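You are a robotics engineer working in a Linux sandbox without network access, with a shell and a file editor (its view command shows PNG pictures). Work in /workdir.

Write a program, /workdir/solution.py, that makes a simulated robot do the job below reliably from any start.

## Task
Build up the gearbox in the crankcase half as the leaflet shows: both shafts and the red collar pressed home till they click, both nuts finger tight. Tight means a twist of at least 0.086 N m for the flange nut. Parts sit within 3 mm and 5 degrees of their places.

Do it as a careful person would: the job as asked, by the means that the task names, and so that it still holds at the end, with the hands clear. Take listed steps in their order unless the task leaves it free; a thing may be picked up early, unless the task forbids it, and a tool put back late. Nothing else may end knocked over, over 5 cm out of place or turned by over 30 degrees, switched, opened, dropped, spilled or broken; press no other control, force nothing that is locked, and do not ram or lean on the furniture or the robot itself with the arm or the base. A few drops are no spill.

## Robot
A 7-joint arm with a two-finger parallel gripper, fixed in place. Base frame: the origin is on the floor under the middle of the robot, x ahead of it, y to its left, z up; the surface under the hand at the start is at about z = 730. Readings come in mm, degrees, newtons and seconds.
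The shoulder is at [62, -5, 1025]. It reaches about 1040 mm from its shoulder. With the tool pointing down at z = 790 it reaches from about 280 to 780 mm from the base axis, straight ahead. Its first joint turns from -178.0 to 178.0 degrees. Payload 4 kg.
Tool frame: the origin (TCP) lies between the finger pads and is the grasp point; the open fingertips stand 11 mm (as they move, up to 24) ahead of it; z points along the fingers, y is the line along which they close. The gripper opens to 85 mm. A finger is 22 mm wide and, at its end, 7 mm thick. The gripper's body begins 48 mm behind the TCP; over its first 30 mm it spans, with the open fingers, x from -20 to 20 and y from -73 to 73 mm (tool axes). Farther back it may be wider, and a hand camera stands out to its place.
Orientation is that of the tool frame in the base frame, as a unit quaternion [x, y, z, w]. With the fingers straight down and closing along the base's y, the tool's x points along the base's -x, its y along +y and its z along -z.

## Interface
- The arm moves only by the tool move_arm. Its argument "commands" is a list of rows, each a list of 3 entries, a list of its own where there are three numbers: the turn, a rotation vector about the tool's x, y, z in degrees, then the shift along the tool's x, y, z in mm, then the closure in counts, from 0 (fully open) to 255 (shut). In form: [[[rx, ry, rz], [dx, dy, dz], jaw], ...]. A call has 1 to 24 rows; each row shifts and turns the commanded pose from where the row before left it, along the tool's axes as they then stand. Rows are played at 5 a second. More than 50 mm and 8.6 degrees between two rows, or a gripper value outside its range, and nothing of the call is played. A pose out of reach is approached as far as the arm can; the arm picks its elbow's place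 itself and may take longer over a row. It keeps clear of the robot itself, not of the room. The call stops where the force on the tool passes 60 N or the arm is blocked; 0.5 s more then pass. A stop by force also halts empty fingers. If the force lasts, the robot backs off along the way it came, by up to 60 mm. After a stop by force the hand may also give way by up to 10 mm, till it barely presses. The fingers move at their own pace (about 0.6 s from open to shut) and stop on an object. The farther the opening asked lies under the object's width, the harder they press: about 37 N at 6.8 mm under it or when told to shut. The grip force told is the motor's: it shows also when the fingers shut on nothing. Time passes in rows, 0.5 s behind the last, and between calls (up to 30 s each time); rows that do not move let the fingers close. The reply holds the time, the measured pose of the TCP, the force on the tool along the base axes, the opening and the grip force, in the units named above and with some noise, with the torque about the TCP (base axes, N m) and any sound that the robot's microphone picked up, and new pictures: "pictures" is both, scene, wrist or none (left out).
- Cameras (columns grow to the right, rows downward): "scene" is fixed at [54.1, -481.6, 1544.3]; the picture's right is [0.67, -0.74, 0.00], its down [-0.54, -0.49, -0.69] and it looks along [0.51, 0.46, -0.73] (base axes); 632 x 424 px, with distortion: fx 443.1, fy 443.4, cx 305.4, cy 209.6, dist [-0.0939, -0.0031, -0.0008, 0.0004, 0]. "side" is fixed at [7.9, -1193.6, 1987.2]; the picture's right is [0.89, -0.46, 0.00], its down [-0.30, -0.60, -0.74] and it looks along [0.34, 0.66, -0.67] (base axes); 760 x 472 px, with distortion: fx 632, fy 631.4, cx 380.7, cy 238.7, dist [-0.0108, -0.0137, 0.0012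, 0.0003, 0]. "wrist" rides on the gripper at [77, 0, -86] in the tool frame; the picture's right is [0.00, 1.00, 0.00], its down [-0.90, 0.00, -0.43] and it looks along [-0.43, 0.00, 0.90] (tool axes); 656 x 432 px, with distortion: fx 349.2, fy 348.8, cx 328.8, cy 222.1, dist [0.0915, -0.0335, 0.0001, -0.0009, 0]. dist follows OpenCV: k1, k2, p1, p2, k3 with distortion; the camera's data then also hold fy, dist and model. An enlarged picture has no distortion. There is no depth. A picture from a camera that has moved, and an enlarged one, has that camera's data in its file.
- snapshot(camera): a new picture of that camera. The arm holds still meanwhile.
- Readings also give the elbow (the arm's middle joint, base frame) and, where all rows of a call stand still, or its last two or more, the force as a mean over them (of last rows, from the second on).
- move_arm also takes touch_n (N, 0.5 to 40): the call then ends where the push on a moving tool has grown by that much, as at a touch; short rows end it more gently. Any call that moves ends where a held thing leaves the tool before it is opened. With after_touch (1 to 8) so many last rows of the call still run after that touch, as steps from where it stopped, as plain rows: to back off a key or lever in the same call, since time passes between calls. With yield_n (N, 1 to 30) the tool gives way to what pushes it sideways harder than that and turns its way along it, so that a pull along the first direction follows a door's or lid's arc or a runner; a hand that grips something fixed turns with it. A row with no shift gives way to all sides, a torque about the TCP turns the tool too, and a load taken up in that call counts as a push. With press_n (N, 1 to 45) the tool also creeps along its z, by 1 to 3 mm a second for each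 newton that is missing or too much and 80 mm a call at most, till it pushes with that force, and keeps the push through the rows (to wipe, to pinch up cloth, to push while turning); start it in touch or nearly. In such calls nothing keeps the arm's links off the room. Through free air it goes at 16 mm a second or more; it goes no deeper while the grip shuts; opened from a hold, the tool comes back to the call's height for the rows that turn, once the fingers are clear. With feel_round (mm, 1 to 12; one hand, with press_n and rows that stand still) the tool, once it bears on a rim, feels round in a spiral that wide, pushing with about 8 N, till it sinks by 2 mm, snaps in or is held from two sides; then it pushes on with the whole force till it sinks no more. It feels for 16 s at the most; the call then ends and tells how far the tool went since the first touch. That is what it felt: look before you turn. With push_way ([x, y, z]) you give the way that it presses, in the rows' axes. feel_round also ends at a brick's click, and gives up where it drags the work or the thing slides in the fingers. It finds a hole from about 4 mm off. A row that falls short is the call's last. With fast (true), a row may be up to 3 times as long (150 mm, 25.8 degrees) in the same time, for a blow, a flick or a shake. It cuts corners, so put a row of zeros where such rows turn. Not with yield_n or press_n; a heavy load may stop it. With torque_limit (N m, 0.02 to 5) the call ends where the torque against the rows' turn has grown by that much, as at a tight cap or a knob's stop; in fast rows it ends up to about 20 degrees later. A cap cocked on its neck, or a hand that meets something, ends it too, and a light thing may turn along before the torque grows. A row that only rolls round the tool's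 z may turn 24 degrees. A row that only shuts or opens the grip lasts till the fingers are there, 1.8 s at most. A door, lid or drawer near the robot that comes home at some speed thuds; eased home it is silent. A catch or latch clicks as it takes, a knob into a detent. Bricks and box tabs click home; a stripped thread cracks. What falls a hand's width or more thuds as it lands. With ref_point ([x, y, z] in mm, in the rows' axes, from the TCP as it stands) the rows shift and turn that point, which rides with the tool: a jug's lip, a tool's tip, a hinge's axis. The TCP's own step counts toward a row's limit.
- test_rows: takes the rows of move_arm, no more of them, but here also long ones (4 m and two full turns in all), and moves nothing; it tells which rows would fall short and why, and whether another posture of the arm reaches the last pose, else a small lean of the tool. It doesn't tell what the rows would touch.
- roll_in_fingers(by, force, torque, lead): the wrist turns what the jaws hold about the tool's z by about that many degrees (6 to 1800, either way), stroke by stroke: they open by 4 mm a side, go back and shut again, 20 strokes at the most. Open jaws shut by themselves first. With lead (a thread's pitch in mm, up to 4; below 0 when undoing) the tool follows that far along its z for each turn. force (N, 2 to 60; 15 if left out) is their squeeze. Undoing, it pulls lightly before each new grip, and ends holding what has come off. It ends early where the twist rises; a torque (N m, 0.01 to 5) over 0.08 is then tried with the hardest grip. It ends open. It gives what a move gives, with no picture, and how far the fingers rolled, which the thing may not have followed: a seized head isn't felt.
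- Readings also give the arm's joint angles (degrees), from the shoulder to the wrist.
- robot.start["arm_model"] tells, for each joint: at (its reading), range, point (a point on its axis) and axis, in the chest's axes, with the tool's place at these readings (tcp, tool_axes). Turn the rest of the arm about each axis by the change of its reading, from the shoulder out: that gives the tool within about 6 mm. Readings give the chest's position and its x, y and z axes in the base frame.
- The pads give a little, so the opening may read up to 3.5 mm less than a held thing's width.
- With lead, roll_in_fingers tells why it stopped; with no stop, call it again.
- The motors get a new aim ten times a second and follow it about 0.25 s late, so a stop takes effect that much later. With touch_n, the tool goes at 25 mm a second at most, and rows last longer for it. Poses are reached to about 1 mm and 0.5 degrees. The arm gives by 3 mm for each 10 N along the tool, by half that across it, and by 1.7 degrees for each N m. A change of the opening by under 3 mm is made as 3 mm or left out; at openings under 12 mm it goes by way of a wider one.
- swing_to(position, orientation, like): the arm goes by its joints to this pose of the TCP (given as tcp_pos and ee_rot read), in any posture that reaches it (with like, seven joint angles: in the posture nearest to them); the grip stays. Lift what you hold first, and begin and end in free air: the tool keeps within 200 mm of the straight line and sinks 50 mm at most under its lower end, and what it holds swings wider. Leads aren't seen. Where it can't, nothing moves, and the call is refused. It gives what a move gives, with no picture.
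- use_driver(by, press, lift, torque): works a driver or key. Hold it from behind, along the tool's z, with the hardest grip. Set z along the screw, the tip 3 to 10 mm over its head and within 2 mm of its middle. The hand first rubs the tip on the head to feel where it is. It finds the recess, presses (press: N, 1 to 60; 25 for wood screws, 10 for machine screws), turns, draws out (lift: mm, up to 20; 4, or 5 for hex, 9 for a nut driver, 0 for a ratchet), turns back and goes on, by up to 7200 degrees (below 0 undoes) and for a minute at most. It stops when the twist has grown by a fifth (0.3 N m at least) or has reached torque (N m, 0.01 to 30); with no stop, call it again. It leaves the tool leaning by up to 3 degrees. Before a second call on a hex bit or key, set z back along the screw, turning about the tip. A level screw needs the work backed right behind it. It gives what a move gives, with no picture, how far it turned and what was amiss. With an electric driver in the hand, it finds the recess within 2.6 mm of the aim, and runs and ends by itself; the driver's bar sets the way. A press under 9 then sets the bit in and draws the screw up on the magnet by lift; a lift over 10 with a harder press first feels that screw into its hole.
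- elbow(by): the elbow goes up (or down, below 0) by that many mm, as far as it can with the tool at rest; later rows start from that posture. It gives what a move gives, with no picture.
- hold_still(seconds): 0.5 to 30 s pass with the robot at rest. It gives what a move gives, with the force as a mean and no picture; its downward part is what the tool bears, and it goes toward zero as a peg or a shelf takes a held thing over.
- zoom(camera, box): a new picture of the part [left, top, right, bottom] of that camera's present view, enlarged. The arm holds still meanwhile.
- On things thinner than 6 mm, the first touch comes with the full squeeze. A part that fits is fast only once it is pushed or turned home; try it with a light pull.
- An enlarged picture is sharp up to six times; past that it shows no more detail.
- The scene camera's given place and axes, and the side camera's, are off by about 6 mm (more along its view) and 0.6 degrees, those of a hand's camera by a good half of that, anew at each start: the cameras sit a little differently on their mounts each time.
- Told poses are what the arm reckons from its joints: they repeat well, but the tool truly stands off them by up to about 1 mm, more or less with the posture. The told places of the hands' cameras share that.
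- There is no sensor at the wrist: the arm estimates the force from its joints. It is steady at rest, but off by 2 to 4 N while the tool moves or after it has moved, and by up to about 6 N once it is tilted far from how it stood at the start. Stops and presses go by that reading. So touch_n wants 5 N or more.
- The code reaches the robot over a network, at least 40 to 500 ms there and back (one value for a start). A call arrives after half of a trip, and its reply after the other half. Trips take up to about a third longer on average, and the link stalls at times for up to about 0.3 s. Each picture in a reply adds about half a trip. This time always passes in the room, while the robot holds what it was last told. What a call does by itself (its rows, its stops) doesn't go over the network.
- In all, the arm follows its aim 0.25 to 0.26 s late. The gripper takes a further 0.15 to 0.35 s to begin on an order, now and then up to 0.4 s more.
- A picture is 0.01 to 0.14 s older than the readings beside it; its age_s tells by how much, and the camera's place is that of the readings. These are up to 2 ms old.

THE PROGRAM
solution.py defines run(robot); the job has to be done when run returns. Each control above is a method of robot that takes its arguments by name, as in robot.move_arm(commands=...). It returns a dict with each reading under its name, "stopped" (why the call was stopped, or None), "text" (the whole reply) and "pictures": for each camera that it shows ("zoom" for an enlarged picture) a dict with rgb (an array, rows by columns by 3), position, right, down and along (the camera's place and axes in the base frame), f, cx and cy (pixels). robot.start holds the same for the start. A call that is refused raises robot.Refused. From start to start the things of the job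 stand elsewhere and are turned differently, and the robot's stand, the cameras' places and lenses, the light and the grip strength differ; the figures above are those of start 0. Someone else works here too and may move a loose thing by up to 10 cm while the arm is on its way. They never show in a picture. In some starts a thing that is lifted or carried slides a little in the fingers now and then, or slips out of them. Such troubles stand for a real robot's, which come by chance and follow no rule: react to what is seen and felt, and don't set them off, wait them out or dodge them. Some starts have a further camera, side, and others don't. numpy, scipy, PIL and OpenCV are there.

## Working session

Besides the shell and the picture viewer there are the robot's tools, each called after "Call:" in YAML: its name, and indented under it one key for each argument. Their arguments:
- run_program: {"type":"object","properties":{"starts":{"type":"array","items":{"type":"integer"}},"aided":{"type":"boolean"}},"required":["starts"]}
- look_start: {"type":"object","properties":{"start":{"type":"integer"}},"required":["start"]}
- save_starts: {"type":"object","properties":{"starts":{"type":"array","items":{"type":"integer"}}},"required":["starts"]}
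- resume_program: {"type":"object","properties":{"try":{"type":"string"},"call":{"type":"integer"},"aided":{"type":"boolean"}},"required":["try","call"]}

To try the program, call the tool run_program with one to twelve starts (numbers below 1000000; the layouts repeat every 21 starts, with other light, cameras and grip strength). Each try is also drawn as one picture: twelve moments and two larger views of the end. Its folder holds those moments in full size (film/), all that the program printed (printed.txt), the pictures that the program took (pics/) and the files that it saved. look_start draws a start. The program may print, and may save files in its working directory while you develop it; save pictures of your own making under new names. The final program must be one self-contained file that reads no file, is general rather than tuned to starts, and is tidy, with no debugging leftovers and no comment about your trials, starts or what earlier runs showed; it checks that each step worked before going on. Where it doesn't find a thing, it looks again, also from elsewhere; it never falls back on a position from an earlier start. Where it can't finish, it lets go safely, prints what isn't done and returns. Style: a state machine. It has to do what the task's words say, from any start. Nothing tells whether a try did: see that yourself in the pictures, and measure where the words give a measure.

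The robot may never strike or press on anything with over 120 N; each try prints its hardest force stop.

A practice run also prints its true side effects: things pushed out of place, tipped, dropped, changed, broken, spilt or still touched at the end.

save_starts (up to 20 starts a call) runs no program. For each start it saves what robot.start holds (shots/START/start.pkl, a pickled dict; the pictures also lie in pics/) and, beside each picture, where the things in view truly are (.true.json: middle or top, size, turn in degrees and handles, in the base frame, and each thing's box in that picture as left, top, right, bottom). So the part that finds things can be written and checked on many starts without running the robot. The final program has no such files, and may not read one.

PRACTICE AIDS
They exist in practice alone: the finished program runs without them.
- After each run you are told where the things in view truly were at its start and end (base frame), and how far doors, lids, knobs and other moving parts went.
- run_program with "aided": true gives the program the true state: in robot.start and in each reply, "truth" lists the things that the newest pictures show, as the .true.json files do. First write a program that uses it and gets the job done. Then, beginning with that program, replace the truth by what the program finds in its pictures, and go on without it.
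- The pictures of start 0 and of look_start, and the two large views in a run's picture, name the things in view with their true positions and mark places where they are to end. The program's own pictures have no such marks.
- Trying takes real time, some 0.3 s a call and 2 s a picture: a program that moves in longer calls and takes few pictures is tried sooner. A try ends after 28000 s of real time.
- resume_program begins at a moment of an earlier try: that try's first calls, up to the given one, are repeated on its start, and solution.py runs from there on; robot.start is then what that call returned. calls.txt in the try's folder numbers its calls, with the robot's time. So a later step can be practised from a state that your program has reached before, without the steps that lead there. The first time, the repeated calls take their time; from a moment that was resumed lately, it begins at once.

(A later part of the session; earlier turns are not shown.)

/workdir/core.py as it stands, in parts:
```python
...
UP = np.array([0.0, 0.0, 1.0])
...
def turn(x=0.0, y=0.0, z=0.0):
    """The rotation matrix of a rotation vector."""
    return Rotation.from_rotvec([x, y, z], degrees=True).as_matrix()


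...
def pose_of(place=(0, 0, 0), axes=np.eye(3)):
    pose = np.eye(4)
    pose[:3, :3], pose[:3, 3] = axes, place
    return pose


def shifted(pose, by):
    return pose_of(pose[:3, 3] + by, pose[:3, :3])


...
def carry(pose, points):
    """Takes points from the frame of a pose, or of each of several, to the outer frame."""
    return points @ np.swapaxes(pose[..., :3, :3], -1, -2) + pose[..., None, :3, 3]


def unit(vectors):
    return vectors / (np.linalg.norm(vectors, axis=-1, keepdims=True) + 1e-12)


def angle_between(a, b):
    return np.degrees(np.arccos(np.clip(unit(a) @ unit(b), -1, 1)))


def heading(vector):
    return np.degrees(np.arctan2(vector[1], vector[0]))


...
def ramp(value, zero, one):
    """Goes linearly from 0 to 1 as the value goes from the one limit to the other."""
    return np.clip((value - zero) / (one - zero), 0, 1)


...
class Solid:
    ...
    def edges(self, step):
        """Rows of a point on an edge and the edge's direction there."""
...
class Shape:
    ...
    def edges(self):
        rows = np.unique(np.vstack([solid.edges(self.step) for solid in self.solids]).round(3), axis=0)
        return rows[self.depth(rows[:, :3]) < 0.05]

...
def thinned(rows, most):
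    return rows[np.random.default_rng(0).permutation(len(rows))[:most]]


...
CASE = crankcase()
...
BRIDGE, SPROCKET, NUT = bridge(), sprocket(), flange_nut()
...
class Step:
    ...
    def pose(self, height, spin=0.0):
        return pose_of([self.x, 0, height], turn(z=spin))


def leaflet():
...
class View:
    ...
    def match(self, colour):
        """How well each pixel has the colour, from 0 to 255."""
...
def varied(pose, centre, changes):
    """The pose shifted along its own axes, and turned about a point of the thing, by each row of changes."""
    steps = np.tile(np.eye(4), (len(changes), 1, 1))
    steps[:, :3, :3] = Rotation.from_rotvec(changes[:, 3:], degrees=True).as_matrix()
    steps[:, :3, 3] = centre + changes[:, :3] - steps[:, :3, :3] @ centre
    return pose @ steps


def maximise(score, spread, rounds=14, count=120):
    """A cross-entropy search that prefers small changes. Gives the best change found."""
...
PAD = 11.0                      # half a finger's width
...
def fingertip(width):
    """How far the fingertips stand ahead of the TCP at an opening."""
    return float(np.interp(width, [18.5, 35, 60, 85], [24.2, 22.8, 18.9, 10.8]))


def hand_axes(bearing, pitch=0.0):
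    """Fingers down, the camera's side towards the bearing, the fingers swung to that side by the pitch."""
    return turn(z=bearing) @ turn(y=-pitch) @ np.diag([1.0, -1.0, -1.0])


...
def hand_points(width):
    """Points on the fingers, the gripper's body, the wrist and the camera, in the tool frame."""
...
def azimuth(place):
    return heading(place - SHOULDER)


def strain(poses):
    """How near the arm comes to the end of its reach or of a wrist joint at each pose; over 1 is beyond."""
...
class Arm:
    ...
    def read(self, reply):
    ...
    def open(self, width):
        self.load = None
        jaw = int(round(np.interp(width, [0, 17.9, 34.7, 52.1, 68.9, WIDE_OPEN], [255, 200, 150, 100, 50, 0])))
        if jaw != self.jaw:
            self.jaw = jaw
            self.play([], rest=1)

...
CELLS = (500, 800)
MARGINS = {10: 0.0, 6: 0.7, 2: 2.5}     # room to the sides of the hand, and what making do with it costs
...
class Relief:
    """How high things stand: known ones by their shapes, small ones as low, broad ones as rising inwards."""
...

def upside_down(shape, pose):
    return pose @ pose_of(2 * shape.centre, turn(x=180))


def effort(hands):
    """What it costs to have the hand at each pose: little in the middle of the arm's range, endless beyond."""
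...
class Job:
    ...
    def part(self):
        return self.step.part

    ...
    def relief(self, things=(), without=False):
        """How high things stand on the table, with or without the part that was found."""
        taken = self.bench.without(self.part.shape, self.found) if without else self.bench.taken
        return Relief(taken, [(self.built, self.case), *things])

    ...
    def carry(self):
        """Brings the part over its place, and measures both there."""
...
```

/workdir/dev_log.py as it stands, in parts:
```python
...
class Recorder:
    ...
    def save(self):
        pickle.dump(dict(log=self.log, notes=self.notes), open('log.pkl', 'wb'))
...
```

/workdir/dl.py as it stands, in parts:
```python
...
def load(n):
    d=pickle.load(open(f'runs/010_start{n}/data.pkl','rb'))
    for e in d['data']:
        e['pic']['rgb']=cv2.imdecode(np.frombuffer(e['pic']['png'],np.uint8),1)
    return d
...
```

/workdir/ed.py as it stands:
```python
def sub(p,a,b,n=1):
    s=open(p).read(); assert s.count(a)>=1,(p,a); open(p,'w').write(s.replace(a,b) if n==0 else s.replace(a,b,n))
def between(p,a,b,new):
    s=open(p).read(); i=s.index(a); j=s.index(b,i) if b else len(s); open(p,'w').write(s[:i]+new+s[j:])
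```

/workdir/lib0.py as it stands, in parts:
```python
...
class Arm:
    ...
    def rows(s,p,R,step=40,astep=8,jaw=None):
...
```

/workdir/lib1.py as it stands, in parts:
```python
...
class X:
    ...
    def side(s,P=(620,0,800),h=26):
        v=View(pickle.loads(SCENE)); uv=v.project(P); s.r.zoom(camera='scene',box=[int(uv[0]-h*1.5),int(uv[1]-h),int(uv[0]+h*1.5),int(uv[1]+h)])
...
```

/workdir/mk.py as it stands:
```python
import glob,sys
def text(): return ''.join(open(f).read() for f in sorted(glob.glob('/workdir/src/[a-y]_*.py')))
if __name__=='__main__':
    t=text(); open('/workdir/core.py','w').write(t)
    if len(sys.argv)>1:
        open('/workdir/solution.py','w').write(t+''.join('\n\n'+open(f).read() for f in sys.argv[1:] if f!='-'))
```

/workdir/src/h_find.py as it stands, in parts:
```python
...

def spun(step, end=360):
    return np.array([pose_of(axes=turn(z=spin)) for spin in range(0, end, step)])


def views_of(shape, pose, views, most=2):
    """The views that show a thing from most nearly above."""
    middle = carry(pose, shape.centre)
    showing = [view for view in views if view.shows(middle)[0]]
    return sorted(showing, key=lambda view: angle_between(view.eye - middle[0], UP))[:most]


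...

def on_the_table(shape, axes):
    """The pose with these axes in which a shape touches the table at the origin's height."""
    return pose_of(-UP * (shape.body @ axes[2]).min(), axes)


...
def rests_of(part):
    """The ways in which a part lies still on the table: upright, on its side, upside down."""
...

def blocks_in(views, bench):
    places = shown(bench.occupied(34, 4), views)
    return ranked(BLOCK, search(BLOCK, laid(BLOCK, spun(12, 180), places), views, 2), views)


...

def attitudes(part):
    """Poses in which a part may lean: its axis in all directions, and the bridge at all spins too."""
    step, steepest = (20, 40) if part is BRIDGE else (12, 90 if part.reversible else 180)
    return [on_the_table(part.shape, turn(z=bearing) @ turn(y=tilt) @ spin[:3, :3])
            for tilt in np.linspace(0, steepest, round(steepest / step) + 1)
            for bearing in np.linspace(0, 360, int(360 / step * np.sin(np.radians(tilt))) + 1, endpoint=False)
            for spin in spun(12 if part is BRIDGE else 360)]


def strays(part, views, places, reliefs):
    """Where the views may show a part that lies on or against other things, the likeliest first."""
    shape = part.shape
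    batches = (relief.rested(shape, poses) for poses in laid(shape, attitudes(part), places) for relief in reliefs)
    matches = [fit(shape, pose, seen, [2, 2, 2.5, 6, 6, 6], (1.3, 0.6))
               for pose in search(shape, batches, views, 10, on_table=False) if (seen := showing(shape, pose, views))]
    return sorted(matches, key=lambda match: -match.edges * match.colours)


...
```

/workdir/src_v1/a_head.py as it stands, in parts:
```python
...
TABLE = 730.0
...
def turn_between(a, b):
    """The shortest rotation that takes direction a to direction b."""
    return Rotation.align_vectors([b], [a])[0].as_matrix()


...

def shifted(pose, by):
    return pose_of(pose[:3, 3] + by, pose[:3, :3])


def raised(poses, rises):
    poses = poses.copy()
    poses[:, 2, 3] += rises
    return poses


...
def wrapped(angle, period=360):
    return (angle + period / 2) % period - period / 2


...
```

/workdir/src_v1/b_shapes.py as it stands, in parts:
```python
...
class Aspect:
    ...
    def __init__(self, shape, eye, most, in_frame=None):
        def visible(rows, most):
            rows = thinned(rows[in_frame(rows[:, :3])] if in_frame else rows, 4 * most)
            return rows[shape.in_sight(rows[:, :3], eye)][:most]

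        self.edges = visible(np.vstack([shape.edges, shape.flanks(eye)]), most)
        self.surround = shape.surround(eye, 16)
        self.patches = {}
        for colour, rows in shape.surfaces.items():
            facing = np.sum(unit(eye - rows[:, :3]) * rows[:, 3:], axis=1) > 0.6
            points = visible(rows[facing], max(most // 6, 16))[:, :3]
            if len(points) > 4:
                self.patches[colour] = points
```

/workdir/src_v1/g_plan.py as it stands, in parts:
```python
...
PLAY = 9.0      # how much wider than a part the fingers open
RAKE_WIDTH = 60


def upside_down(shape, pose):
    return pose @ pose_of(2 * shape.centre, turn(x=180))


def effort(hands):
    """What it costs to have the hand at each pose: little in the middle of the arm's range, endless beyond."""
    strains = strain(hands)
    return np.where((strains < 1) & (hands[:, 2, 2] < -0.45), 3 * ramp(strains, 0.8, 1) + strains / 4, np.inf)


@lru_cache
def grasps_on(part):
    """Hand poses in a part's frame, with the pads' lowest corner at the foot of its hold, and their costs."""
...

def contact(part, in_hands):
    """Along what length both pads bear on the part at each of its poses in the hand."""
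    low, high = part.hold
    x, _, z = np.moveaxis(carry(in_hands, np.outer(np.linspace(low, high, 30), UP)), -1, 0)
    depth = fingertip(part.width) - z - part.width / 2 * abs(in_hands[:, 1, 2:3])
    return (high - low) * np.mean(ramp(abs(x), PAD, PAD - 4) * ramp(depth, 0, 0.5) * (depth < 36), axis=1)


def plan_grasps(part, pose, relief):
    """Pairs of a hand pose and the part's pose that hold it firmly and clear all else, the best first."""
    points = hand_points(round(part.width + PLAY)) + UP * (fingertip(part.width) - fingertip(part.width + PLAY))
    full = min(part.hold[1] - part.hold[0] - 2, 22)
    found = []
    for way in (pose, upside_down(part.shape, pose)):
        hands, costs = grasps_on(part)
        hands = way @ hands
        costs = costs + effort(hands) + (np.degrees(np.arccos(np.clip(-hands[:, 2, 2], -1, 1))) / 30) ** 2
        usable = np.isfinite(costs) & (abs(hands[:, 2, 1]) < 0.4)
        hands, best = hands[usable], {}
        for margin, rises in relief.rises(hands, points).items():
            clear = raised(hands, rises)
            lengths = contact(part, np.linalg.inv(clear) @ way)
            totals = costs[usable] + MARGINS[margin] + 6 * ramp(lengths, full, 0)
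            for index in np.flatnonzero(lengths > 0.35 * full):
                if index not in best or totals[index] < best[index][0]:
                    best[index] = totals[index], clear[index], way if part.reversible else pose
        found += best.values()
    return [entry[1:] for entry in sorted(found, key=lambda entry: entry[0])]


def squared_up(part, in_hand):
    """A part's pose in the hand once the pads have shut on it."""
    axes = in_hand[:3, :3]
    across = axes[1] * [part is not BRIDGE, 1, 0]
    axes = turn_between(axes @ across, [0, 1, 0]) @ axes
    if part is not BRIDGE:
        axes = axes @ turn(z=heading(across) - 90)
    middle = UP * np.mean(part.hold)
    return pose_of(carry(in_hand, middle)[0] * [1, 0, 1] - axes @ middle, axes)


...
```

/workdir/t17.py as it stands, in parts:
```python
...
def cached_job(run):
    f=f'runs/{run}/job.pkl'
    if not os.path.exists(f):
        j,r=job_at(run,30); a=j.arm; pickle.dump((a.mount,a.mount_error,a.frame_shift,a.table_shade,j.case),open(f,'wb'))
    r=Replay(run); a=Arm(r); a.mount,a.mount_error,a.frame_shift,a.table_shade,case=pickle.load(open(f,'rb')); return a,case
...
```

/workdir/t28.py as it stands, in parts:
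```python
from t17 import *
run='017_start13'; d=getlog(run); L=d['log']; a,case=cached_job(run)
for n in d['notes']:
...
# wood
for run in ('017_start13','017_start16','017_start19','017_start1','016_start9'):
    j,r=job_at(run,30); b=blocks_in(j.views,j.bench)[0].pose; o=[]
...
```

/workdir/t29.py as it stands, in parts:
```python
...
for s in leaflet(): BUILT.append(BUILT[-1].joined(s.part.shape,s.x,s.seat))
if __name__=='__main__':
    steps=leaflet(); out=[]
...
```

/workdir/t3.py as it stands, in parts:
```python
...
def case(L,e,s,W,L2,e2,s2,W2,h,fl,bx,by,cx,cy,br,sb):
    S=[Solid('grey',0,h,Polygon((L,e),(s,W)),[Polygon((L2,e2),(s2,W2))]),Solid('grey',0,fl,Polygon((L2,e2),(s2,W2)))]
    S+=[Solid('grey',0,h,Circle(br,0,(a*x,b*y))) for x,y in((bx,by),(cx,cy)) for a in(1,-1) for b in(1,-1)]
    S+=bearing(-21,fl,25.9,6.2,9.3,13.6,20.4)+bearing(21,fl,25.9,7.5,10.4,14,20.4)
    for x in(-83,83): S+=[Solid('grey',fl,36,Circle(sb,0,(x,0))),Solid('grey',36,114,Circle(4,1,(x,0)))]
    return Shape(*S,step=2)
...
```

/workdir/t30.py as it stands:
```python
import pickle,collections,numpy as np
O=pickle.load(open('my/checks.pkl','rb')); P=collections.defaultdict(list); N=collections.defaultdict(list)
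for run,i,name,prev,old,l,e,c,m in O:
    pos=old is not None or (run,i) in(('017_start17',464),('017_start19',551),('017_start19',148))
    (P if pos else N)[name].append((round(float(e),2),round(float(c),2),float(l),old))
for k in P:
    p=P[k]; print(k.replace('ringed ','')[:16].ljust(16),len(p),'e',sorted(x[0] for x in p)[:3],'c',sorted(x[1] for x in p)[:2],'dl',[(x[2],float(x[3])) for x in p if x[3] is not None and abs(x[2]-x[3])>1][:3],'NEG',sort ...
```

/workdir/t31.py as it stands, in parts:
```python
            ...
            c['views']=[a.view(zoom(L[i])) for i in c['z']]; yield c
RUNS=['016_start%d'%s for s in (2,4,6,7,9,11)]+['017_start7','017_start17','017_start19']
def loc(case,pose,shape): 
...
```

```bash
cd /workdir && python3 - <<'E'
from ed import *
sub('src/h_find.py','''    step, steepest = (20, 40) if part is BRIDGE else (12, 90 if part.reversible else 180)
''','''    step, steepest = 20 if part is BRIDGE else 12, steepest_lean(part)
''')
sub('src/h_find.py','''def attitudes(part):''','''def steepest_lean(part):
    if len(rests_of(part)) == 1:
        return 40 if part is BRIDGE else 60
    return 90 if part.reversible else 180


def attitudes(part):''')
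E
python3 mk.py && time python3 t31.py
```

```text
6_start2 207 yellow brig true [ 96. -43.  36.   0.] [ 95. -43.  35.   5.] 1.04 0.93; [65. 52. 46. 66.] 0.86 0.98; 12s
6_start2 354 green brigh true [-33.  59.  48.  88.] [ 2. 38. 21.  5.] 1.23 0.92; [55. 52. 50. 74.] 0.74 1.00; 12s
6_start4 334 yellow dark true [ -3. -61.  55.  89.] [ 39. -45.  30.  25.] 1.31 0.84; [40.  7. 41. 86.] 0.69 0.98; 13s
6_start4 593 yellow dark true [ -7. -61.  36.  90.] [ 39. -48.  31.  25.] 1.29 0.85; [39.  7. 41. 87.] 0.74 0.96; 13s
6_start4 925 blue dark g true [ 61. -31.  20.   2.] [ 34. -52.  45.  81.] 1.36 0.98; [ 60. -31.  21.   9.] 1.09 0.93; 12s
6_start6 200 yellow brig true [ 97. -43.  37.   4.] [48. 58. 45. 81.] 1.37 0.91; [ 97. -44.  35.   8.] 1.06 0.95; 12s
6_start6 467 blue dark g true [ 35. -60.  29.  90.] [ 70. -32.  20.   6.] 1.06 0.93; [-49. -49.  46.  75.] 0.94 0.91; 12s
6_start7 195 yellow brig true [ 93. -44.  36.   6.] [-98.  19.  45.  75.] 1.12 0.95; [ 93. -42.  36.   7.] 1.06 0.98; 12s
6_start7 260 yellow brig true None [ 97. -23.  46.  74.] 1.21 0.94; [-98.  20.  45.  75.] 1.18 0.94; 12s
6_start9 252 yellow brig true [ 95. -43.  36.   1.] [ 95. -44.  37.  12.] 1.01 0.86; [35. 57. 42. 72.] 0.86 0.98; 11s
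6_start9 344 yellow dark true [ 39. -40.  44.  21.] [ 39. -39.  44.  21.] 1.40 0.75; [ 6. 23. 68. 69.] 0.71 0.87; 9s
6_start9 436 green brigh true [-0. 42. 26. 30.] [ 1. 41. 26. 26.] 1.27 0.96; [ 48. -49.  44.  71.] 0.80 0.96; 9s
6_start9 499 green brigh true None [ 48. -48.  44.  70.] 0.79 0.98; [-87. -25.  46.  61.] 0.72 1.00; 9s
6_start11 195 yellow brig true [ 95. -42.  36.   3.] [ 95. -44.  35.   1.] 1.06 0.96; [64. 52. 46. 65.] 0.85 0.93; 9s
6_start11 293 yellow dark true [ 11. -61.  54.  90.] [ 40. -43.  28.  23.] 1.28 0.87; [77. 32. 46. 61.] 0.59 0.94; 10s
7_start7 387 green dark  true [ 18. -61.  37.   3.] [ 19. -61.  36.   1.] 1.25 0.95; [-87.  22.  47.  62.] 0.67 0.96; 9s
7_start7 565 distance tu true None [61. 30. 42.  0.] 1.28 1.00; [-31. -32.  42.  79.] 1.10 0.99; 16s
7_start17 498 oil seal true [ 37. -56.  22.  89.] [  5. -54.  41.  81.] 1.08 0.95; [ 32. -54.  42.  81.] 1.10 0.93; 9s
7_start19 182 dark shaft true [20.  0. 76.  0.] [20.  1. 76.  0.] 0.89 0.97; [20. 13. 77. 13.] 0.71 0.90; 29s
7_start19 571 blue dark g true None [91. 19. 43. 72.] 1.15 0.92; [  1. -33.  32.  75.] 0.88 1.00; 10s
real	4m3.724s
user	3m41.012s
sys	0m22.173s
```

```bash
cd /workdir && python3 - <<'E'
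from ed import *
sub('src/b_shapes.py','''            facing = np.sum(unit(eye - rows[:, :3]) * rows[:, 3:], axis=1) > 0.6
            points = visible(rows[facing], max(most // 6, 16))[:, :3]
            if len(points) > 4:
                self.patches[colour] = points
''','''            facing = np.sum(unit(eye - rows[:, :3]) * rows[:, 3:], axis=1)
            for least in (0.6, 0.15):
                points = visible(rows[facing > least], max(most // 6, 16))[:, :3]
                if len(points) > 4:
                    self.patches[colour] = points
                    break
''')
sub('src/h_find.py','''    return sorted(matches, key=lambda match: -match.edges * match.colours)
''','''    matches = [match for match in matches if angle_between(match.pose[:3, 2], UP) < steepest_lean(part) + 5
               or len(rests_of(part)) > 1]
    return sorted(matches, key=lambda match: -match.edges * match.colours)
''')
E
python3 mk.py && time python3 t31.py | cut -c1-150
```

```text
6_start2 207 yellow brig true [ 96. -43.  36.   0.] [ 95. -43.  35.   5.] 1.04 0.93; [110. -48.  15.  63.] 0.70 0.74; 11s
6_start2 354 green brigh true [-33.  59.  48.  88.] [ 2. 38. 21.  5.] 1.23 0.92; [22. 50. 39. 12.] 0.56 0.32; 10s
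6_start4 334 yellow dark true [ -3. -61.  55.  89.] [ 39. -45.  30.  25.] 1.31 0.84; [  7. -42.  50.  50.] 0.59 0.43; 9s
6_start4 593 yellow dark true [ -7. -61.  36.  90.] [ 39. -48.  31.  25.] 1.29 0.85; [  7. -31.  30.  21.] 0.57 0.43; 9s
6_start4 925 blue dark g true [ 61. -31.  20.   2.] [ 60. -31.  21.   9.] 1.09 0.93; [-22.  -1.  84.  17.] 0.75 0.48; 12s
6_start6 200 yellow brig true [ 97. -43.  37.   4.] [ 97. -44.  35.   8.] 1.06 0.95; [110. -48.  19.  57.] 0.64 0.74; 12s
6_start6 467 blue dark g true [ 35. -60.  29.  90.] [ 70. -32.  20.   6.] 1.06 0.93; [-23.   1.  91.  35.] 0.66 0.52; 14s
6_start7 195 yellow brig true [ 93. -44.  36.   6.] [ 93. -42.  36.   7.] 1.06 0.98; [ 89. -53.  29.  60.] 0.63 0.41; 14s
6_start7 260 yellow brig true None [-23.  -0. 106.  33.] 1.05 0.92; [ -5.  -8. 114.  62.] 0.73 0.54; 14s
6_start9 252 yellow brig true [ 95. -43.  36.   1.] [ 95. -44.  37.  12.] 1.01 0.86; [106. -50.  17.  64.] 0.73 0.69; 14s
6_start9 344 yellow dark true [ 39. -40.  44.  21.] [ 39. -39.  44.  21.] 1.40 0.75; [ 63. -21.  37.  51.] 0.56 0.34; 14s
6_start9 436 green brigh true [-0. 42. 26. 30.] [ 1. 41. 26. 26.] 1.27 0.96; [ 2. 33. 55. 40.] 0.62 0.46; 12s
6_start9 499 green brigh true None [-18.  -1. 110.  19.] 0.93 0.77; [-3. 26. 63. 12.] 0.56 0.33; 13s
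6_start11 195 yellow brig true [ 95. -42.  36.   3.] [ 95. -44.  35.   1.] 1.06 0.96; [108. -49.  16.  60.] 0.74 0.47; 11s
6_start11 293 yellow dark true [ 11. -61.  54.  90.] [ 40. -43.  28.  23.] 1.28 0.87; [ 56. -13.  64.  54.] 0.51 0.40; 13s
7_start7 387 green dark  true [ 18. -61.  37.   3.] [ 19. -61.  36.   1.] 1.25 0.95; [-18.  -2. 117.  64.] 0.67 0.46; 12s
7_start7 565 distance tu true None [61. 30. 42.  0.] 1.28 1.00; [-31. -32.  42.  79.] 1.10 0.99; 21s
7_start17 498 oil seal true [ 37. -56.  22.  89.] [ 70. -45.  41.  64.] 0.75 0.98; [-72. -52.  45.  64.] 0.79 0.68; 12s
7_start19 182 dark shaft true [20.  0. 76.  0.] [20.  1. 76.  0.] 0.89 0.97; [20. 13. 77. 13.] 0.71 0.90; 32s
7_start19 571 blue dark g true None [-21.   1.  88.   7.] 0.77 0.36; [-46.  -8.  94.  59.] 0.46 0.55; 12s
real	4m34.131s
user	4m4.045s
sys	0m27.244s
```

```bash
cd /workdir && cp -r src src_v2 && python3 - <<'E'
from ed import *
between('src/g_plan.py','@lru_cache\ndef grasps_on(part):','def contact(part, in_hands):','''def closing_lines(part, pose):
    """The directions along which the pads may close on a part, the most level ones among them."""
    if part is BRIDGE:
        return [pose[:3, :3] @ turn(x=roll)[:, 1] * side for roll in (-5, -2.5, 0, 2.5, 5) for side in (1, -1)]
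    level = heading(pose[2, :3])
    return [pose[:3, :3] @ turn(z=level + spin)[:, 1] for spin in range(0, 360, 15)]


def grasps_on(part, pose):
    """Hand poses with the pads as far down over a part's hold as is of use, and their costs."""
    middle, axis = carry(pose, UP * np.mean(part.hold))[0], pose[:3, 2]
    hands, costs = [], []
    for line in closing_lines(part, pose):
        level = unit(np.cross(line, -UP))
        down = np.cross(level, line)
        depth = np.ptp(part.hold) / 2 * abs(axis @ down) + min(part.width / 2, 10) * abs(axis @ level)
        for pitch in PITCHES if abs(line[2]) < 0.4 else ():
            axes = np.column_stack([level, line, down]) @ turn(y=pitch)
            tip = axes[:, 2] * fingertip(part.width)
            lowest = tip @ down + PAD * abs(axes[:, 0] @ down)
            for aside in -np.sign(pitch) * np.array([0, 4.4, 7.7, PAD]) if pitch else (0, -5, 5):
                hands.append(pose_of(middle + (depth - lowest) * down - (tip + aside * axes[:, 0]) @ level * level, axes))
                costs.append((angle_between(axes[:, 2], -axis) / 25) ** 2 + (pitch / 30) ** 2 + 0.5 * (pitch < 0)
                             + abs(aside) / (50 if pitch else 5) + (line @ axis / 0.07) ** 2 + (line[2] / 0.3) ** 2)
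    return np.reshape(hands, (-1, 4, 4)), np.array(costs)


''')
between('src/g_plan.py','def plan_grasps(part, pose, relief):','def squared_up(','''def plan_grasps(part, pose, relief, play=PLAY):
    """The grasps that hold a part firmly and clear all else, the best first."""
    points = hand_points(round(part.width + play)) + UP * (fingertip(part.width) - fingertip(part.width + play))
    full = min(np.ptp(part.hold) - 2, 22)
    grasps = []
    for way in (pose, upside_down(part.shape, pose))[:1 + part.reversible]:
        hands, costs = grasps_on(part, way)
        usable = (effort(hands) < np.inf) & (hands[:, :3, 2] @ way[:3, 2] < (0.1 if part.reversible else 1))
        hands, best = hands[usable], {}
        for margin, rises in relief.rises(hands, points).items():
            clear = hands.copy()
            clear[:, :3, 3] += rises[:, None] * upward_along_pads(hands)
            lengths = contact(part, np.linalg.inv(clear) @ way)
            totals = costs[usable] + effort(clear) + MARGINS[margin] + 6 * ramp(lengths, full, 0)
            for index in np.flatnonzero((lengths > 0.35 * full) & (totals < np.inf)):
                if index not in best or totals[index] < best[index].cost:
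                    best[index] = Grasp(clear[index], way, play, totals[index])
        grasps += best.values()
    return sorted(grasps, key=lambda grasp: grasp.cost)


''')
sub('src/g_plan.py','''RAKE_WIDTH = 60

''','''PITCHES = (0, 7, 14, 21, 28, 36, 45, 52, 58, -10, -20, -32, -45, -52, -58)
RAKE_WIDTH = 60


@dataclass
class Grasp:
    hand: np.ndarray
    pose: np.ndarray    # of the part, with the end that is taken on top
    play: float
    cost: float

''')
sub('src/g_plan.py','''def closing_lines(''','''def upward_along_pads(hands):
    """The shift, in the plane of the pads, that raises each hand by one millimetre."""
    lines = hands[..., :3, 1]
    return (UP - lines * lines[..., 2:]) / (1 - lines[..., 2:] ** 2)


def closing_lines(''')
E
python3 mk.py
cat > t32.py <<'E'
"""dev: synthetic drops into the case"""
from t29 import *
import os
def sdf(done):
    f=f'my/sdf{done}.npy'
    if not os.path.exists(f):
        g=np.stack(np.meshgrid(np.arange(-170,171,1.5),np.arange(-130,131,1.5),np.arange(-6,150,1.5),indexing='ij'),-1).astype(np.float32)
        if done==0: d=np.maximum(np.stack([CASE.depth(s) for s in g]),-g[...,2])
        else:
            s=leaflet()[done-1]; d=np.maximum(sdf(done-1),np.stack([s.part.shape.depth(q-[s.x,0,s.seat]) for q in g]))
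        np.save(f,d.astype(np.float16))
    return np.load(f).astype(np.float32)
def filled(done):
    d=sdf(done); occ=ndimage.binary_closing(np.pad(d>-0.01,2,mode='edge'),iterations=1)[2:-2,2:-2,2:-2]
    return np.where(occ,np.maximum(d,1.5*ndimage.distance_transform_edt(occ)-1.5),d)
def drop(shape,D,rng):
    pts=np.vstack([thinned(shape.body,500),thinned(np.vstack([s.edges(2)[:,:3] for s in (*shape.solids,*shape.teeth)]),300)])
    pose=pose_of([rng.uniform(-105,105),rng.uniform(-62,62),135],turn(z=rng.uniform(0,360))@turn(*rng.normal(0,14 if shape.radius>14 else 40,2)))
    def pen(P): return np.maximum(ndimage.map_coordinates(D,((carry(P,pts)-[-170,-130,-6])/1.5).reshape(-1,3).T,order=1,mode='nearest').reshape(len(P),-1),0).max(1)
    while pen(pose[None])[0]<0.1 and pose[2,3]>0: pose=shifted(pose,-UP)
    sc=np.r_[1,1,1,[57/max(shape.radius,shape.height/2)]*3]; still=0
    def E(P): return carry(P,shape.centre)[:,0,2]+6*np.maximum(pen(P)-0.2,0)
    e=E(pose[None])[0]
    for k in range(250):
        ch=rng.normal(0,1,(50,6))*sc*rng.choice([.3,.8,1.6],(50,1)); P=varied(pose,shape.centre,ch); es=E(P)+0.12*np.linalg.norm(ch/sc,axis=1); b=np.argmin(es)
        if es[b]<e: pose=P[b]; e=E(pose[None])[0]; still=0
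        else:
            still+=1
            if still>8: break
    return pose
if __name__=='__main__':
    rng=np.random.default_rng(1); out=[]
    for done,step in enumerate(leaflet()):
        D=filled(done)
        for k in range(12):
            p=drop(step.part.shape,D,rng); out.append((done,p))
    pickle.dump(out,open('my/drops.pkl','wb'))
E
time python3 t32.py
```

```text
real	1m11.298s
user	0m54.369s
sys	0m16.115s
```

```bash
cd /workdir && cat > src/g_plan.py <<'E'


# ---------------------------------------------------------------- grasps

PLAY, NARROW_PLAY = 9.0, 4.0    # how much wider than a part the fingers open
PITCHES = (0, 7, 14, 21, 28, 36, 45, 52, 58, -10, -20, -32, -45, -52, -58)
RAKE_WIDTH = 60


@dataclass
class Grasp:
    hand: np.ndarray
    pose: np.ndarray    # of the part, with the end that is taken on top
    play: float
    cost: float


@dataclass
class Release:
    pose: np.ndarray    # in which the part is to end
    rise: float         # how far above it the fingers let go
    cost: float


def effort(hands):
    """What it costs to have the hand at each pose: little in the middle of the arm's range, endless beyond."""
    strains = strain(hands)
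    return np.where((strains < 1) & (hands[:, 2, 2] < -0.45), 3 * ramp(strains, 0.8, 1) + strains / 4, np.inf)


def upward_along_pads(hands):
    """The shift, in the plane of the pads, that raises each hand by one millimetre."""
    lines = hands[..., :3, 1]
    return (UP - lines * lines[..., 2:]) / (1 - lines[..., 2:] ** 2)


def closing_lines(part, pose):
    """The directions along which the pads may close on a part."""
    if part is BRIDGE:
        axes = [turn(z=spin) @ turn(x=roll) for spin in (0, 180) for roll in (-5, -2.5, 0, 2.5, 5)]
    else:
        axes = [turn(z=heading(pose[2, :3]) + spin) for spin in range(0, 360, 15)]
    return [line for line in (pose[:3, :3] @ axes)[:, :, 1] if abs(line[2]) < 0.55]


def grasps_on(part, pose):
    """Hand poses with the pads as far down over a part's hold as is of use, and their costs."""
    middle, axis = carry(pose, UP * np.mean(part.hold))[0], pose[:3, 2]
    hands, costs = [], []
    for line, pitch in product(closing_lines(part, pose), PITCHES):
        level = unit(np.cross(line, -UP))
        down = np.cross(level, line)
        axes = np.column_stack([level, line, down]) @ turn(y=pitch)
        tip = axes[:, 2] * fingertip(part.width)
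        depth = np.ptp(part.hold) / 2 * abs(axis @ down) + min(part.width / 2, 10) * abs(axis @ level)
        depth -= tip @ down + PAD * abs(axes[:, 0] @ down)
        cost = ((angle_between(axes[:, 2], -axis) / 25) ** 2 + (angle_between(axes[:, 2], -UP) / 30) ** 2
                + 0.5 * (pitch < 0) + (line @ axis / 0.07) ** 2)
        for aside in -np.sign(pitch) * PAD * np.array([0, 0.4, 0.7, 1]) if pitch else (0, -5, 5):
            hands.append(pose_of(middle + depth * down - (tip + aside * axes[:, 0]) @ level * level, axes))
            costs.append(cost + abs(aside) / (50 if pitch else 5))
    return np.reshape(hands, (-1, 4, 4)), np.array(costs)


def contact(part, in_hands):
    """Along what length both pads bear on the part at each of its poses in the hand."""
    low, high = part.hold
    x, _, z = np.moveaxis(carry(in_hands, np.outer(np.linspace(low, high, 30), UP)), -1, 0)
    depth = fingertip(part.width) - z - part.width / 2 * abs(in_hands[:, 1, 2:3])
    return (high - low) * np.mean(ramp(abs(x), PAD, PAD - 4) * ramp(depth, 0, 0.5) * (depth < 36), axis=1)


def squared_up(part, hand, pose):
    """A part's pose in the hand once the pads have shut on it."""
    in_hand = np.linalg.inv(hand) @ pose
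    axes = in_hand[:3, :3]
    across = axes[1] * [part is not BRIDGE, 1, 0]
    axes = turn_between(axes @ across, [0, 1, 0]) @ axes
    if part is not BRIDGE:
        axes = axes @ turn(z=heading(across) - 90)
    middle = UP * np.mean(part.hold)
    return pose_of(carry(in_hand, middle)[0] * [1, 0, 1] - axes @ middle, axes)


def plan_grasps(part, pose, relief, play=PLAY):
    """For each firm way of holding a part, the best grasp that clears all else; the best of them first."""
    points = hand_points(round(part.width + play)) + UP * (fingertip(part.width) - fingertip(part.width + play))
    full = min(np.ptp(part.hold) - 2, 22)
    grasps, kinds = [], {}
    for way in (pose, upside_down(part.shape, pose))[:1 + part.reversible]:
        hands, costs = grasps_on(part, way)
        usable = hands[:, :3, 2] @ way[:3, 2] < (0.1 if part.reversible else 1)
        if not usable.any():
            continue
        hands, costs = hands[usable], costs[usable]
        for margin, rises in relief.rises(hands, points).items():
            clear = hands.copy()
            clear[:, :3, 3] += rises[:, None] * upward_along_pads(hands)
            lengths = contact(part, np.linalg.inv(clear) @ way)
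            totals = costs + effort(clear) + MARGINS[margin] + 6 * ramp(lengths, full, 0)
            grasps += [Grasp(clear[index], way, play, totals[index])
                       for index in np.flatnonzero((lengths > 0.35 * full) & (totals < np.inf))]
    for grasp in sorted(grasps, key=lambda grasp: grasp.cost):
        kinds.setdefault(tuple((squared_up(part, grasp.hand, grasp.pose) * [9, 9, 9, 0.3]).round().ravel()), grasp)
    return list(kinds.values())


def plan_release(part, in_hand, targets, costs, relief, slack):
    """Of the poses that a held part may end in, the best one over which the hand has room within the slack, or None."""
    hands = targets @ np.linalg.inv(in_hand)
    costs = costs + effort(hands) + effort(raised(hands, 60))
    usable = np.flatnonzero(np.isfinite(costs))
    releases = [Release(targets[index], rise, costs[index] + MARGINS[margin] + rise / 10)
                for margin, rises in relief.rises(hands[usable], hand_points(round(part.width + PLAY))).items()
                for index, rise in zip(usable, rises) if rise <= slack]
    return min(releases, key=lambda release: release.cost, default=None)


@lru_cache
def landings(part):
    """Poses in which a part may be let go on the table, the base being towards -x, and their costs.

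    It should come to stand upright. Failing that it lies on its side, with its top towards the base.
    """
    shape, poses, costs = part.shape, [], []
    tipping = np.degrees(np.arctan2(shape.radius - 1, shape.height / 2))
    tilts = [tilt for tilt in range(-36, 37, 12) if abs(tilt) < 0.6 * tipping and part not in SHAFTS]
    tilts += [sign * angle_between(side[:3, 2], UP) for side in rests_of(part)[1:2] for sign in (1, -1)]
    for tilt, spin in product(tilts, spun(30)):
        pose = spin @ on_the_table(shape, turn(y=tilt))
        middle = carry(pose, shape.centre)[0]
        poses.append(shifted(pose, middle * [-1, -1, 0]))
        costs.append(middle[2] - shape.centre[2] if abs(tilt) < 60 else 30 + 3 * pose[0, 2])
    return np.array(poses), np.array(costs)


def plan_set_down(part, in_hand, spot, relief):
    poses, costs = landings(part)
    return plan_release(part, in_hand, pose_of(spot, turn(z=azimuth(spot))) @ poses, costs, relief, 8)


def way_out(shape, pose, others):
    """Poses that lift a thing, each edged aside and tilted as far as it takes to clear what overhangs it."""
    start = middle = pose_of(carry(pose, shape.centre)[0])
    points, path = carry(np.linalg.inv(start) @ pose, thinned(shape.body, 300)), []

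    def freedom(changes):
        depths = others.depth(carry(varied(middle, np.zeros(3), changes), points))
        return -ramp(depths, -0.8, 1.5).sum(axis=1) / 30

    for _ in range(14):
        middle = shifted(middle, 2.5 * UP)
        if freedom(np.zeros((1, 6)))[0] < 0:
            change = maximise(freedom, np.array([1.5, 1.5, 0, 4, 4, 0]), rounds=5, count=64)
            middle = varied(middle, np.zeros(3), change[None])[0]
        path.append(middle @ np.linalg.inv(start) @ pose)
    return path


def plan_rake(part, pose, others):
    """The start and end of a stroke that draws a part over free table to where it can be taken, or None."""
    middle, points = carry(pose, part.shape.centre)[0], hand_points(RAKE_WIDTH)
    body = thinned(part.shape.body, 1500)
    own = Relief(np.zeros(CELLS, bool), [(part.shape, pose)])
    strokes = []
    for angle, length in product(range(-60, 61, 15), (35, 60, 85, 110)):
        bearing = azimuth(middle) + angle
        outward = turn(z=bearing)[:, 0]
        swing = wrapped(bearing + 90 - heading(pose[:3, 0]), 180) * (part is BRIDGE)    # it squares up to the fingers
        swept = np.array([pose_of(pose[:3, 3] - outward * (length - 10) * share, turn(z=swing * share) @ pose[:3, :3])
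                          for share in np.linspace(0.2, 1, 7)])
        cost = (others.rises(raised(swept, 3), body)[2].max() / 3 + abs(swing) / 20
                + 4 * (not plan_grasps(part, swept[-1], others)) + length * (0.4 - np.cos(np.radians(angle))) / 40)
        for pitch in range(15, 60, 10):
            hand = pose_of(middle, hand_axes(bearing, pitch))
            hand[2, 3] += TABLE + 2.5 - carry(hand, points)[:, 2].min()
            behind = np.array([shifted(hand, outward * way) for way in range(0, 150, 3)])
            start = behind[np.argmin(own.rises(behind, points)[6])]
            hands = np.array([shifted(start, -outward * way) for way in np.linspace(0, length, 12)])
            strokes.append((cost + effort(hands).max() + others.rises(hands, points)[2].max() + pitch / 60,
                            start, hands[-1]))
    cost, start, end = min(strokes, key=lambda stroke: stroke[0])
    return (start, end) if cost < 16 else None
E
python3 - <<'E'
from ed import *
s=open('src/h_find.py').read()
# move the pose helpers ahead of the planners
def cut(name_start,name_next):
    global s
    i=s.index(name_start); j=s.index(name_next); t=s[i:j]; s=s[:i]+s[j:]; return t
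a=cut('def spun(','def views_of(')
b=cut('def on_the_table(','def blocks_in(')
open('src/h_find.py','w').write(s)
ud='''def upside_down(shape, pose):
    return pose @ pose_of(2 * shape.centre, turn(x=180))


'''
i=b.index('@lru_cache')
open('src/c_parts.py','a').write('\n\n'+b[:i]+ud+b[i:].rstrip()+'\n')
sub('src/a_head.py','def shifted(',a+'def shifted(')
E
python3 mk.py
cat > t33.py <<'E'
"""dev: grasps on synthetic drops"""
from t32 import *
CASES=[cached_job(r)[1] for r in ('017_start1','017_start7','017_start8','017_start13','017_start15','017_start16')]
def choose(part,pose,relief,spot,plays=(PLAY,NARROW_PLAY)):
    for play in plays:
        opts=[(g.cost+r.cost,k,g,r) for k,g in enumerate(plan_grasps(part,pose,relief,play)) if (r:=plan_set_down(part,squared_up(part,g.hand,g.pose),spot,relief))]
        if opts: return min(opts)[2:]
    return None,None
if __name__=='__main__':
    none=np.zeros(CELLS,bool); R={}; bad=[]; tally=Counter(); t0=time.time()
    for k,(done,p) in enumerate(pickle.load(open('my/drops.pkl','rb'))):
        part=leaflet()[done].part; case=CASES[done%6]; pose=case@p
        if done not in R: R={done:Relief(none,[(BUILT[done],case)])}
        spot=np.array([480,-300 if case[1,3]>0 else 300,TABLE])
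        g,r=choose(part,pose,R[done],spot)
        kind='none' if g is None else 'play%d'%g.play+('side' if r.cost>25 else '')
        tally[kind]+=1
        if g is None: bad.append((done,p)); print(done,part.name.replace('ringed ','')[:11],loc(np.eye(4),p,part.shape) if 0 else np.r_[carry(p,part.shape.centre)[0],angle_between(p[:3,2],UP)].round(),end='; ',flush=True)
    print(); print(tally,time.time()-t0); pickle.dump(bad,open('my/bad.pkl','wb'))
E
python3 t33.py
```

```text
2 red bright  [-76. -29.  20.   0.]; 3 red dark ge [ 53. -27.  25.  13.]; 4 yellow brig [-71.  29.  20.   1.]; 4 yellow brig [-66.  30.  20.   0.]; 4 yellow brig [ -4. -40.  20.   0.]; 4 yellow brig [ 62. -26.  20.   0.]; 4 yellow brig [-70.  27.  20.   0.]; 5 yellow dark [-50. -29.  25.  15.]; 5 yellow dark [-60.  30.  20.   0.]; 5 yellow dark [-55.  25.  25.  14.]; 6 green brigh [-14. -38.  25.  18.]; 6 green brigh [-66. -30.  20.   0.]; 6 green brigh [67. 30. 20.  0.]; 6 green brigh [-66.  29.  20.   0.]; 7 green dark  [-63. -30.  20.   0.]; 7 green dark  [-59. -31.  20.   0.]; 8 blue bright [-52.  25.  25.  15.]; 8 blue bright [50. 37. 36. 47.]; 8 blue bright [-64.  23.  30.  29.]; 8 blue bright [-58.  28.  20.   1.]; 8 blue bright [-59. -29.  20.   0.]; 9 blue dark g [ 45. -40.  20.   0.]; 9 blue dark g [-5. 40. 20.  1.]; 9 blue dark g [-54.  32.  20.   0.]; 9 blue dark g [-7. 38. 20.  0.]; 11 distance tu [-54. -17.  41.   0.]; 11 distance tu [-51.  17.  41.   1.]; 11 distance tu [-64. -20.  41.   1.]; 12 small space [19. 45. 19.  0.]; 12 small space [ -1. -41.  19.   1.]; 12 small space [55. 30. 19.  0.]; 12 small space [ 4. 44. 19.  1.]; 12 small space [-62. -18.  19.   1.]; 12 small space [72. 35. 19.  0.]; 13 large space [ 62. -13.  19.   1.]; 13 large space [69. 24. 19.  0.]; 13 large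 space [ 5. 43. 19.  0.]; 13 large space [67. 40. 19.  1.]; 13 large space [-68.  38.  19.   0.]; 14 bearing bri [-23.  52.  35.   1.]; 14 bearing bri [-76.  41.  36.   3.]; 15 oil seal [41. 41. 18.  0.]; 15 oil seal [-36. -41.  18.   0.]; 15 oil seal [ 56. -39.  18.   1.]; 15 oil seal [12. 44. 18.  0.]; 15 oil seal [ 68. -38.  18.   0.]; 15 oil seal [ 69. -36.  18.   0.]; 16 flange nut [-89. -27.  20.   1.]; 16 flange nut [ 75. -28.  20.   2.]; 16 flange nut [-65. -40.  20.   0.]; 16 flange nut [-88.  20.  20.   1.]; 16 flange nut [79. 30. 20.  1.]; 17 flange nut [ 78. -38.  20.   1.]; 17 flange nut [58. 22. 20.  0.]; 17 flange nut [-89. -22.  20.   0.]; 19 red collar [ 86. -25.  19.   0.]; 19 red collar [ 87. -24.  19.   1.]; 19 red collar [-126.   -5.    5.    1.]; 19 red collar [-52.  47.  19.   0.]; 19 red collar [-4. 44. 19.  0.]; 19 red collar [32. 46. 19.  0.]; 19 red collar [ 69.  17. 106.   1.]; 
Counter({'play9': 145, 'none': 62, 'play9side': 24, 'play4': 9}) 69.83943700790405
```

```bash
cd /workdir && python3 - <<'E'
from ed import *
between('src/g_plan.py','def closing_lines(part, pose):','def contact(part, in_hands):','''def plain_tries(part):
    """Rows of a spin and a roll of the closing line, a pitch about it and an offset across the pads."""
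    spins, rolls = ((0, 180), (-5, -2.5, 0, 2.5, 5)) if part is BRIDGE else (range(0, 360, 15), (0,))
    return np.array([(spin, roll, pitch, -np.sign(pitch) * PAD * share)
                     for spin, roll, pitch in product(spins, rolls, PITCHES)
                     for share in ((0, 0.4, 0.7, 1) if pitch else (0,))])


def thorough_tries(part, count=60000):
    random = np.random.default_rng(0)
    spins = random.choice([0, 180], count) if part is BRIDGE else random.uniform(0, 360, count)
    return np.column_stack([spins, random.normal(0, 7, count), random.normal(0, 22, count),
                            random.uniform(-PAD, PAD, count)])


def grasps_on(part, pose, tries):
    """Hand poses with the pads as far down over a part's hold as is of use, and their costs."""
    middle, axis = carry(pose, UP * np.mean(part.hold))[0], pose[:3, 2]
    first = 0 if part is BRIDGE else heading(pose[2, :3])       # so that one of the lines is level
    lines = Rotation.from_euler("ZX", tries[:, :2] + [first, 0], degrees=True).apply([0, 1, 0]) @ pose[:3, :3].T
    levels = unit(np.cross(lines, -UP))
    frames = np.stack([levels, lines, np.cross(levels, lines)], axis=-1)
    _, roll, pitch, aside = tries.T
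    sin, cos, tip = np.sin(np.radians(pitch)), np.cos(np.radians(pitch)), fingertip(part.width)
    depth = abs(axis @ frames) @ [min(part.width / 2, 10), 0, np.ptp(part.hold) / 2]
    places = np.column_stack([-tip * sin - aside * cos, 0 * depth, depth - tip * cos - PAD * abs(sin)])
    hands = np.tile(np.eye(4), (len(tries), 1, 1))
    hands[:, :3, :3] = frames @ Rotation.from_euler("y", pitch[:, None], degrees=True).as_matrix()
    hands[:, :3, 3] = middle + np.einsum("nij,nj->ni", frames, places)
    askew, lean = angle_between(hands[:, :3, 2], -axis), angle_between(hands[:, :3, 2], -UP)
    costs = (askew / 25) ** 2 + (lean / 30) ** 2 + (roll / 4) ** 2 + 0.5 * (pitch < 0) + abs(aside) / 50
    usable = (abs(lines[:, 2]) < 0.55) & (askew < (95 if part.reversible else 180)) & (lean < 63)
    return hands[usable], costs[usable]


''')
between('src/g_plan.py','def plan_grasps(','def plan_release(','''def plan_grasps(part, pose, relief, narrow=False):
    """For each firm way of holding a part, the best grasp that clears all else; the best of them first."""
    play, tries = (NARROW_PLAY, thorough_tries(part)) if narrow else (PLAY, plain_tries(part))
    points = hand_points(round(part.width + play)) + UP * (fingertip(part.width) - fingertip(part.width + play))
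    ways = (pose, upside_down(part.shape, pose))[:1 + part.reversible]
    full = min(np.ptp(part.hold) - 2, 22)
    grasps, kinds = [], {}
    for way, some in product(ways, np.array_split(tries, len(tries) // 1000 + 1)):
        hands, costs = grasps_on(part, way, some)
        hopeful = relief.rises(hands, points[::12])[min(MARGINS)] < np.ptp(part.hold) + 10
        hands, costs = hands[hopeful], costs[hopeful]
        for margin, rises in relief.rises(hands, points).items() if len(hands) else ():
            clear = hands.copy()
            clear[:, :3, 3] += rises[:, None] * upward_along_pads(hands)
            lengths = contact(part, np.linalg.inv(clear) @ way)
            totals = costs + effort(clear) + MARGINS[margin] + 6 * ramp(lengths, full, 0)
            grasps += [Grasp(clear[index], way, play, totals[index])
                       for index in np.flatnonzero((lengths > 0.35 * full) & (totals < np.inf))]
    for grasp in sorted(grasps, key=lambda grasp: grasp.cost)[:3000]:
        kinds.setdefault(tuple((squared_up(part, grasp.hand, grasp.pose) * [9, 9, 9, 0.3]).round().ravel()), grasp)
    return list(kinds.values())


''')
sub('t33.py','plays=(PLAY,NARROW_PLAY)','plays=(False,True)')
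E
python3 mk.py; python3 t33.py
```

```text
2 red bright  [-76. -29.  20.   0.]; 3 red dark ge [ 53. -27.  25.  13.]; 4 yellow brig [-71.  29.  20.   1.]; 4 yellow brig [-66.  30.  20.   0.]; 4 yellow brig [ 62. -26.  20.   0.]; 4 yellow brig [-70.  27.  20.   0.]; 5 yellow dark [-60.  30.  20.   0.]; 5 yellow dark [-55.  25.  25.  14.]; 6 green brigh [-66. -30.  20.   0.]; 6 green brigh [67. 30. 20.  0.]; 6 green brigh [-66.  29.  20.   0.]; 7 green dark  [-63. -30.  20.   0.]; 7 green dark  [-59. -31.  20.   0.]; 8 blue bright [-52.  25.  25.  15.]; 8 blue bright [-58.  28.  20.   1.]; 8 blue bright [-59. -29.  20.   0.]; 11 distance tu [-54. -17.  41.   0.]; 11 distance tu [-51.  17.  41.   1.]; 11 distance tu [-64. -20.  41.   1.]; 12 small space [-62. -18.  19.   1.]; 12 small space [72. 35. 19.  0.]; 13 large space [ 62. -13.  19.   1.]; 13 large space [69. 24. 19.  0.]; 13 large space [67. 40. 19.  1.]; 13 large space [-68.  38.  19.   0.]; 14 bearing bri [-23.  52.  35.   1.]; 14 bearing bri [-76.  41.  36.   3.]; 15 oil seal [ 68. -38.  18.   0.]; 15 oil seal [ 69. -36.  18.   0.]; 16 flange nut [-89. -27.  20.   1.]; 16 flange nut [ 75. -28.  20.   2.]; 16 flange nut [-88.  20.  20.   1.]; 16 flange nut [79. 30. 20.  1.]; 17 flange nut [ 78. -38.  20.   1.]; 17 flange nut [58. 22. 20.  0.]; 17 flange nut [-89. -22.  20.   0.]; 19 red collar [ 86. -25.  19.   0.]; 19 red collar [ 87. -24.  19.   1.]; 
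Counter({'play9': 144, 'none': 38, 'play4': 34, 'play9side': 24}) 104.01768851280212
```

```bash
cd /workdir && time python3 t29.py && python3 t30.py
```

```text
dark shaft       44 e [0.59, 0.64, 0.68] c [0.7, 0.83] dl [] NEG []
bright shaft     42 e [0.74, 0.87, 0.87] c [0.91, 0.91] dl [] NEG [(0.47, 0.9)]
red bright gear  21 e [0.87, 0.94, 0.95] c [0.93, 0.93] dl [] NEG [(0.5, 0.46), (0.48, 0.46)]
red dark gear    25 e [0.93, 1.0, 1.06] c [0.88, 0.94] dl [] NEG []
yellow bright ge 20 e [0.91, 0.98, 1.05] c [0.92, 0.92] dl [] NEG [(0.57, 0.0), (0.52, 0.0), (0.53, 0.0)]
yellow dark gear 27 e [0.93, 0.99, 0.99] c [0.88, 0.94] dl [] NEG [(0.39, 0.2), (0.39, 0.19), (0.53, 0.0)]
green bright gea 17 e [0.67, 0.91, 1.1] c [0.93, 0.94] dl [] NEG [(0.48, 0.33), (0.47, 0.0), (0.51, 0.0)]
green dark gear  24 e [0.75, 0.84, 0.94] c [0.82, 0.93] dl [] NEG [(0.51, 0.0), (0.5, 0.0), (0.5, 0.0)]
blue bright gear 17 e [1.05, 1.26, 1.27] c [0.92, 0.95] dl [] NEG [(0.49, 0.0)]
blue dark gear   18 e [0.69, 1.0, 1.05] c [0.94, 0.95] dl [] NEG [(0.54, 0.0), (0.53, 0.0)]
distance tube    27 e [0.62, 0.81, 0.81] c [0.98, 0.98] dl [(-0.25, -2.5)] NEG [(0.64, 0.98)]
small spacer     12 e [0.85, 0.86, 0.92] c [0.9, 0.95] dl [] NEG [(0.44, 0.29)]
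large spacer     12 e [1.04, 1.07, 1.12] c [0.9, 0.99] dl [] NEG [(0.77, 0.0)]
bearing bridge   8 e [1.12, 1.31, 1.31] c [0.98, 0.98] dl [] NEG []
oil seal         7 e [0.67, 0.74, 0.83] c [0.96, 0.98] dl [] NEG [(0.7, 0.24)]
flange nut       22 e [0.68, 0.71, 0.75] c [0.77, 0.81] dl [] NEG [(0.34, 0.01)]
front sprocket   5 e [0.98, 0.99, 1.01] c [0.86, 0.9] dl [] NEG [(0.48, 0.05)]
red collar       10 e [0.89, 1.05, 1.1] c [0.85, 0.95] dl [] NEG [(0.61, 0.0)]
real	0m27.846s
user	0m20.700s
sys	0m4.417s
```

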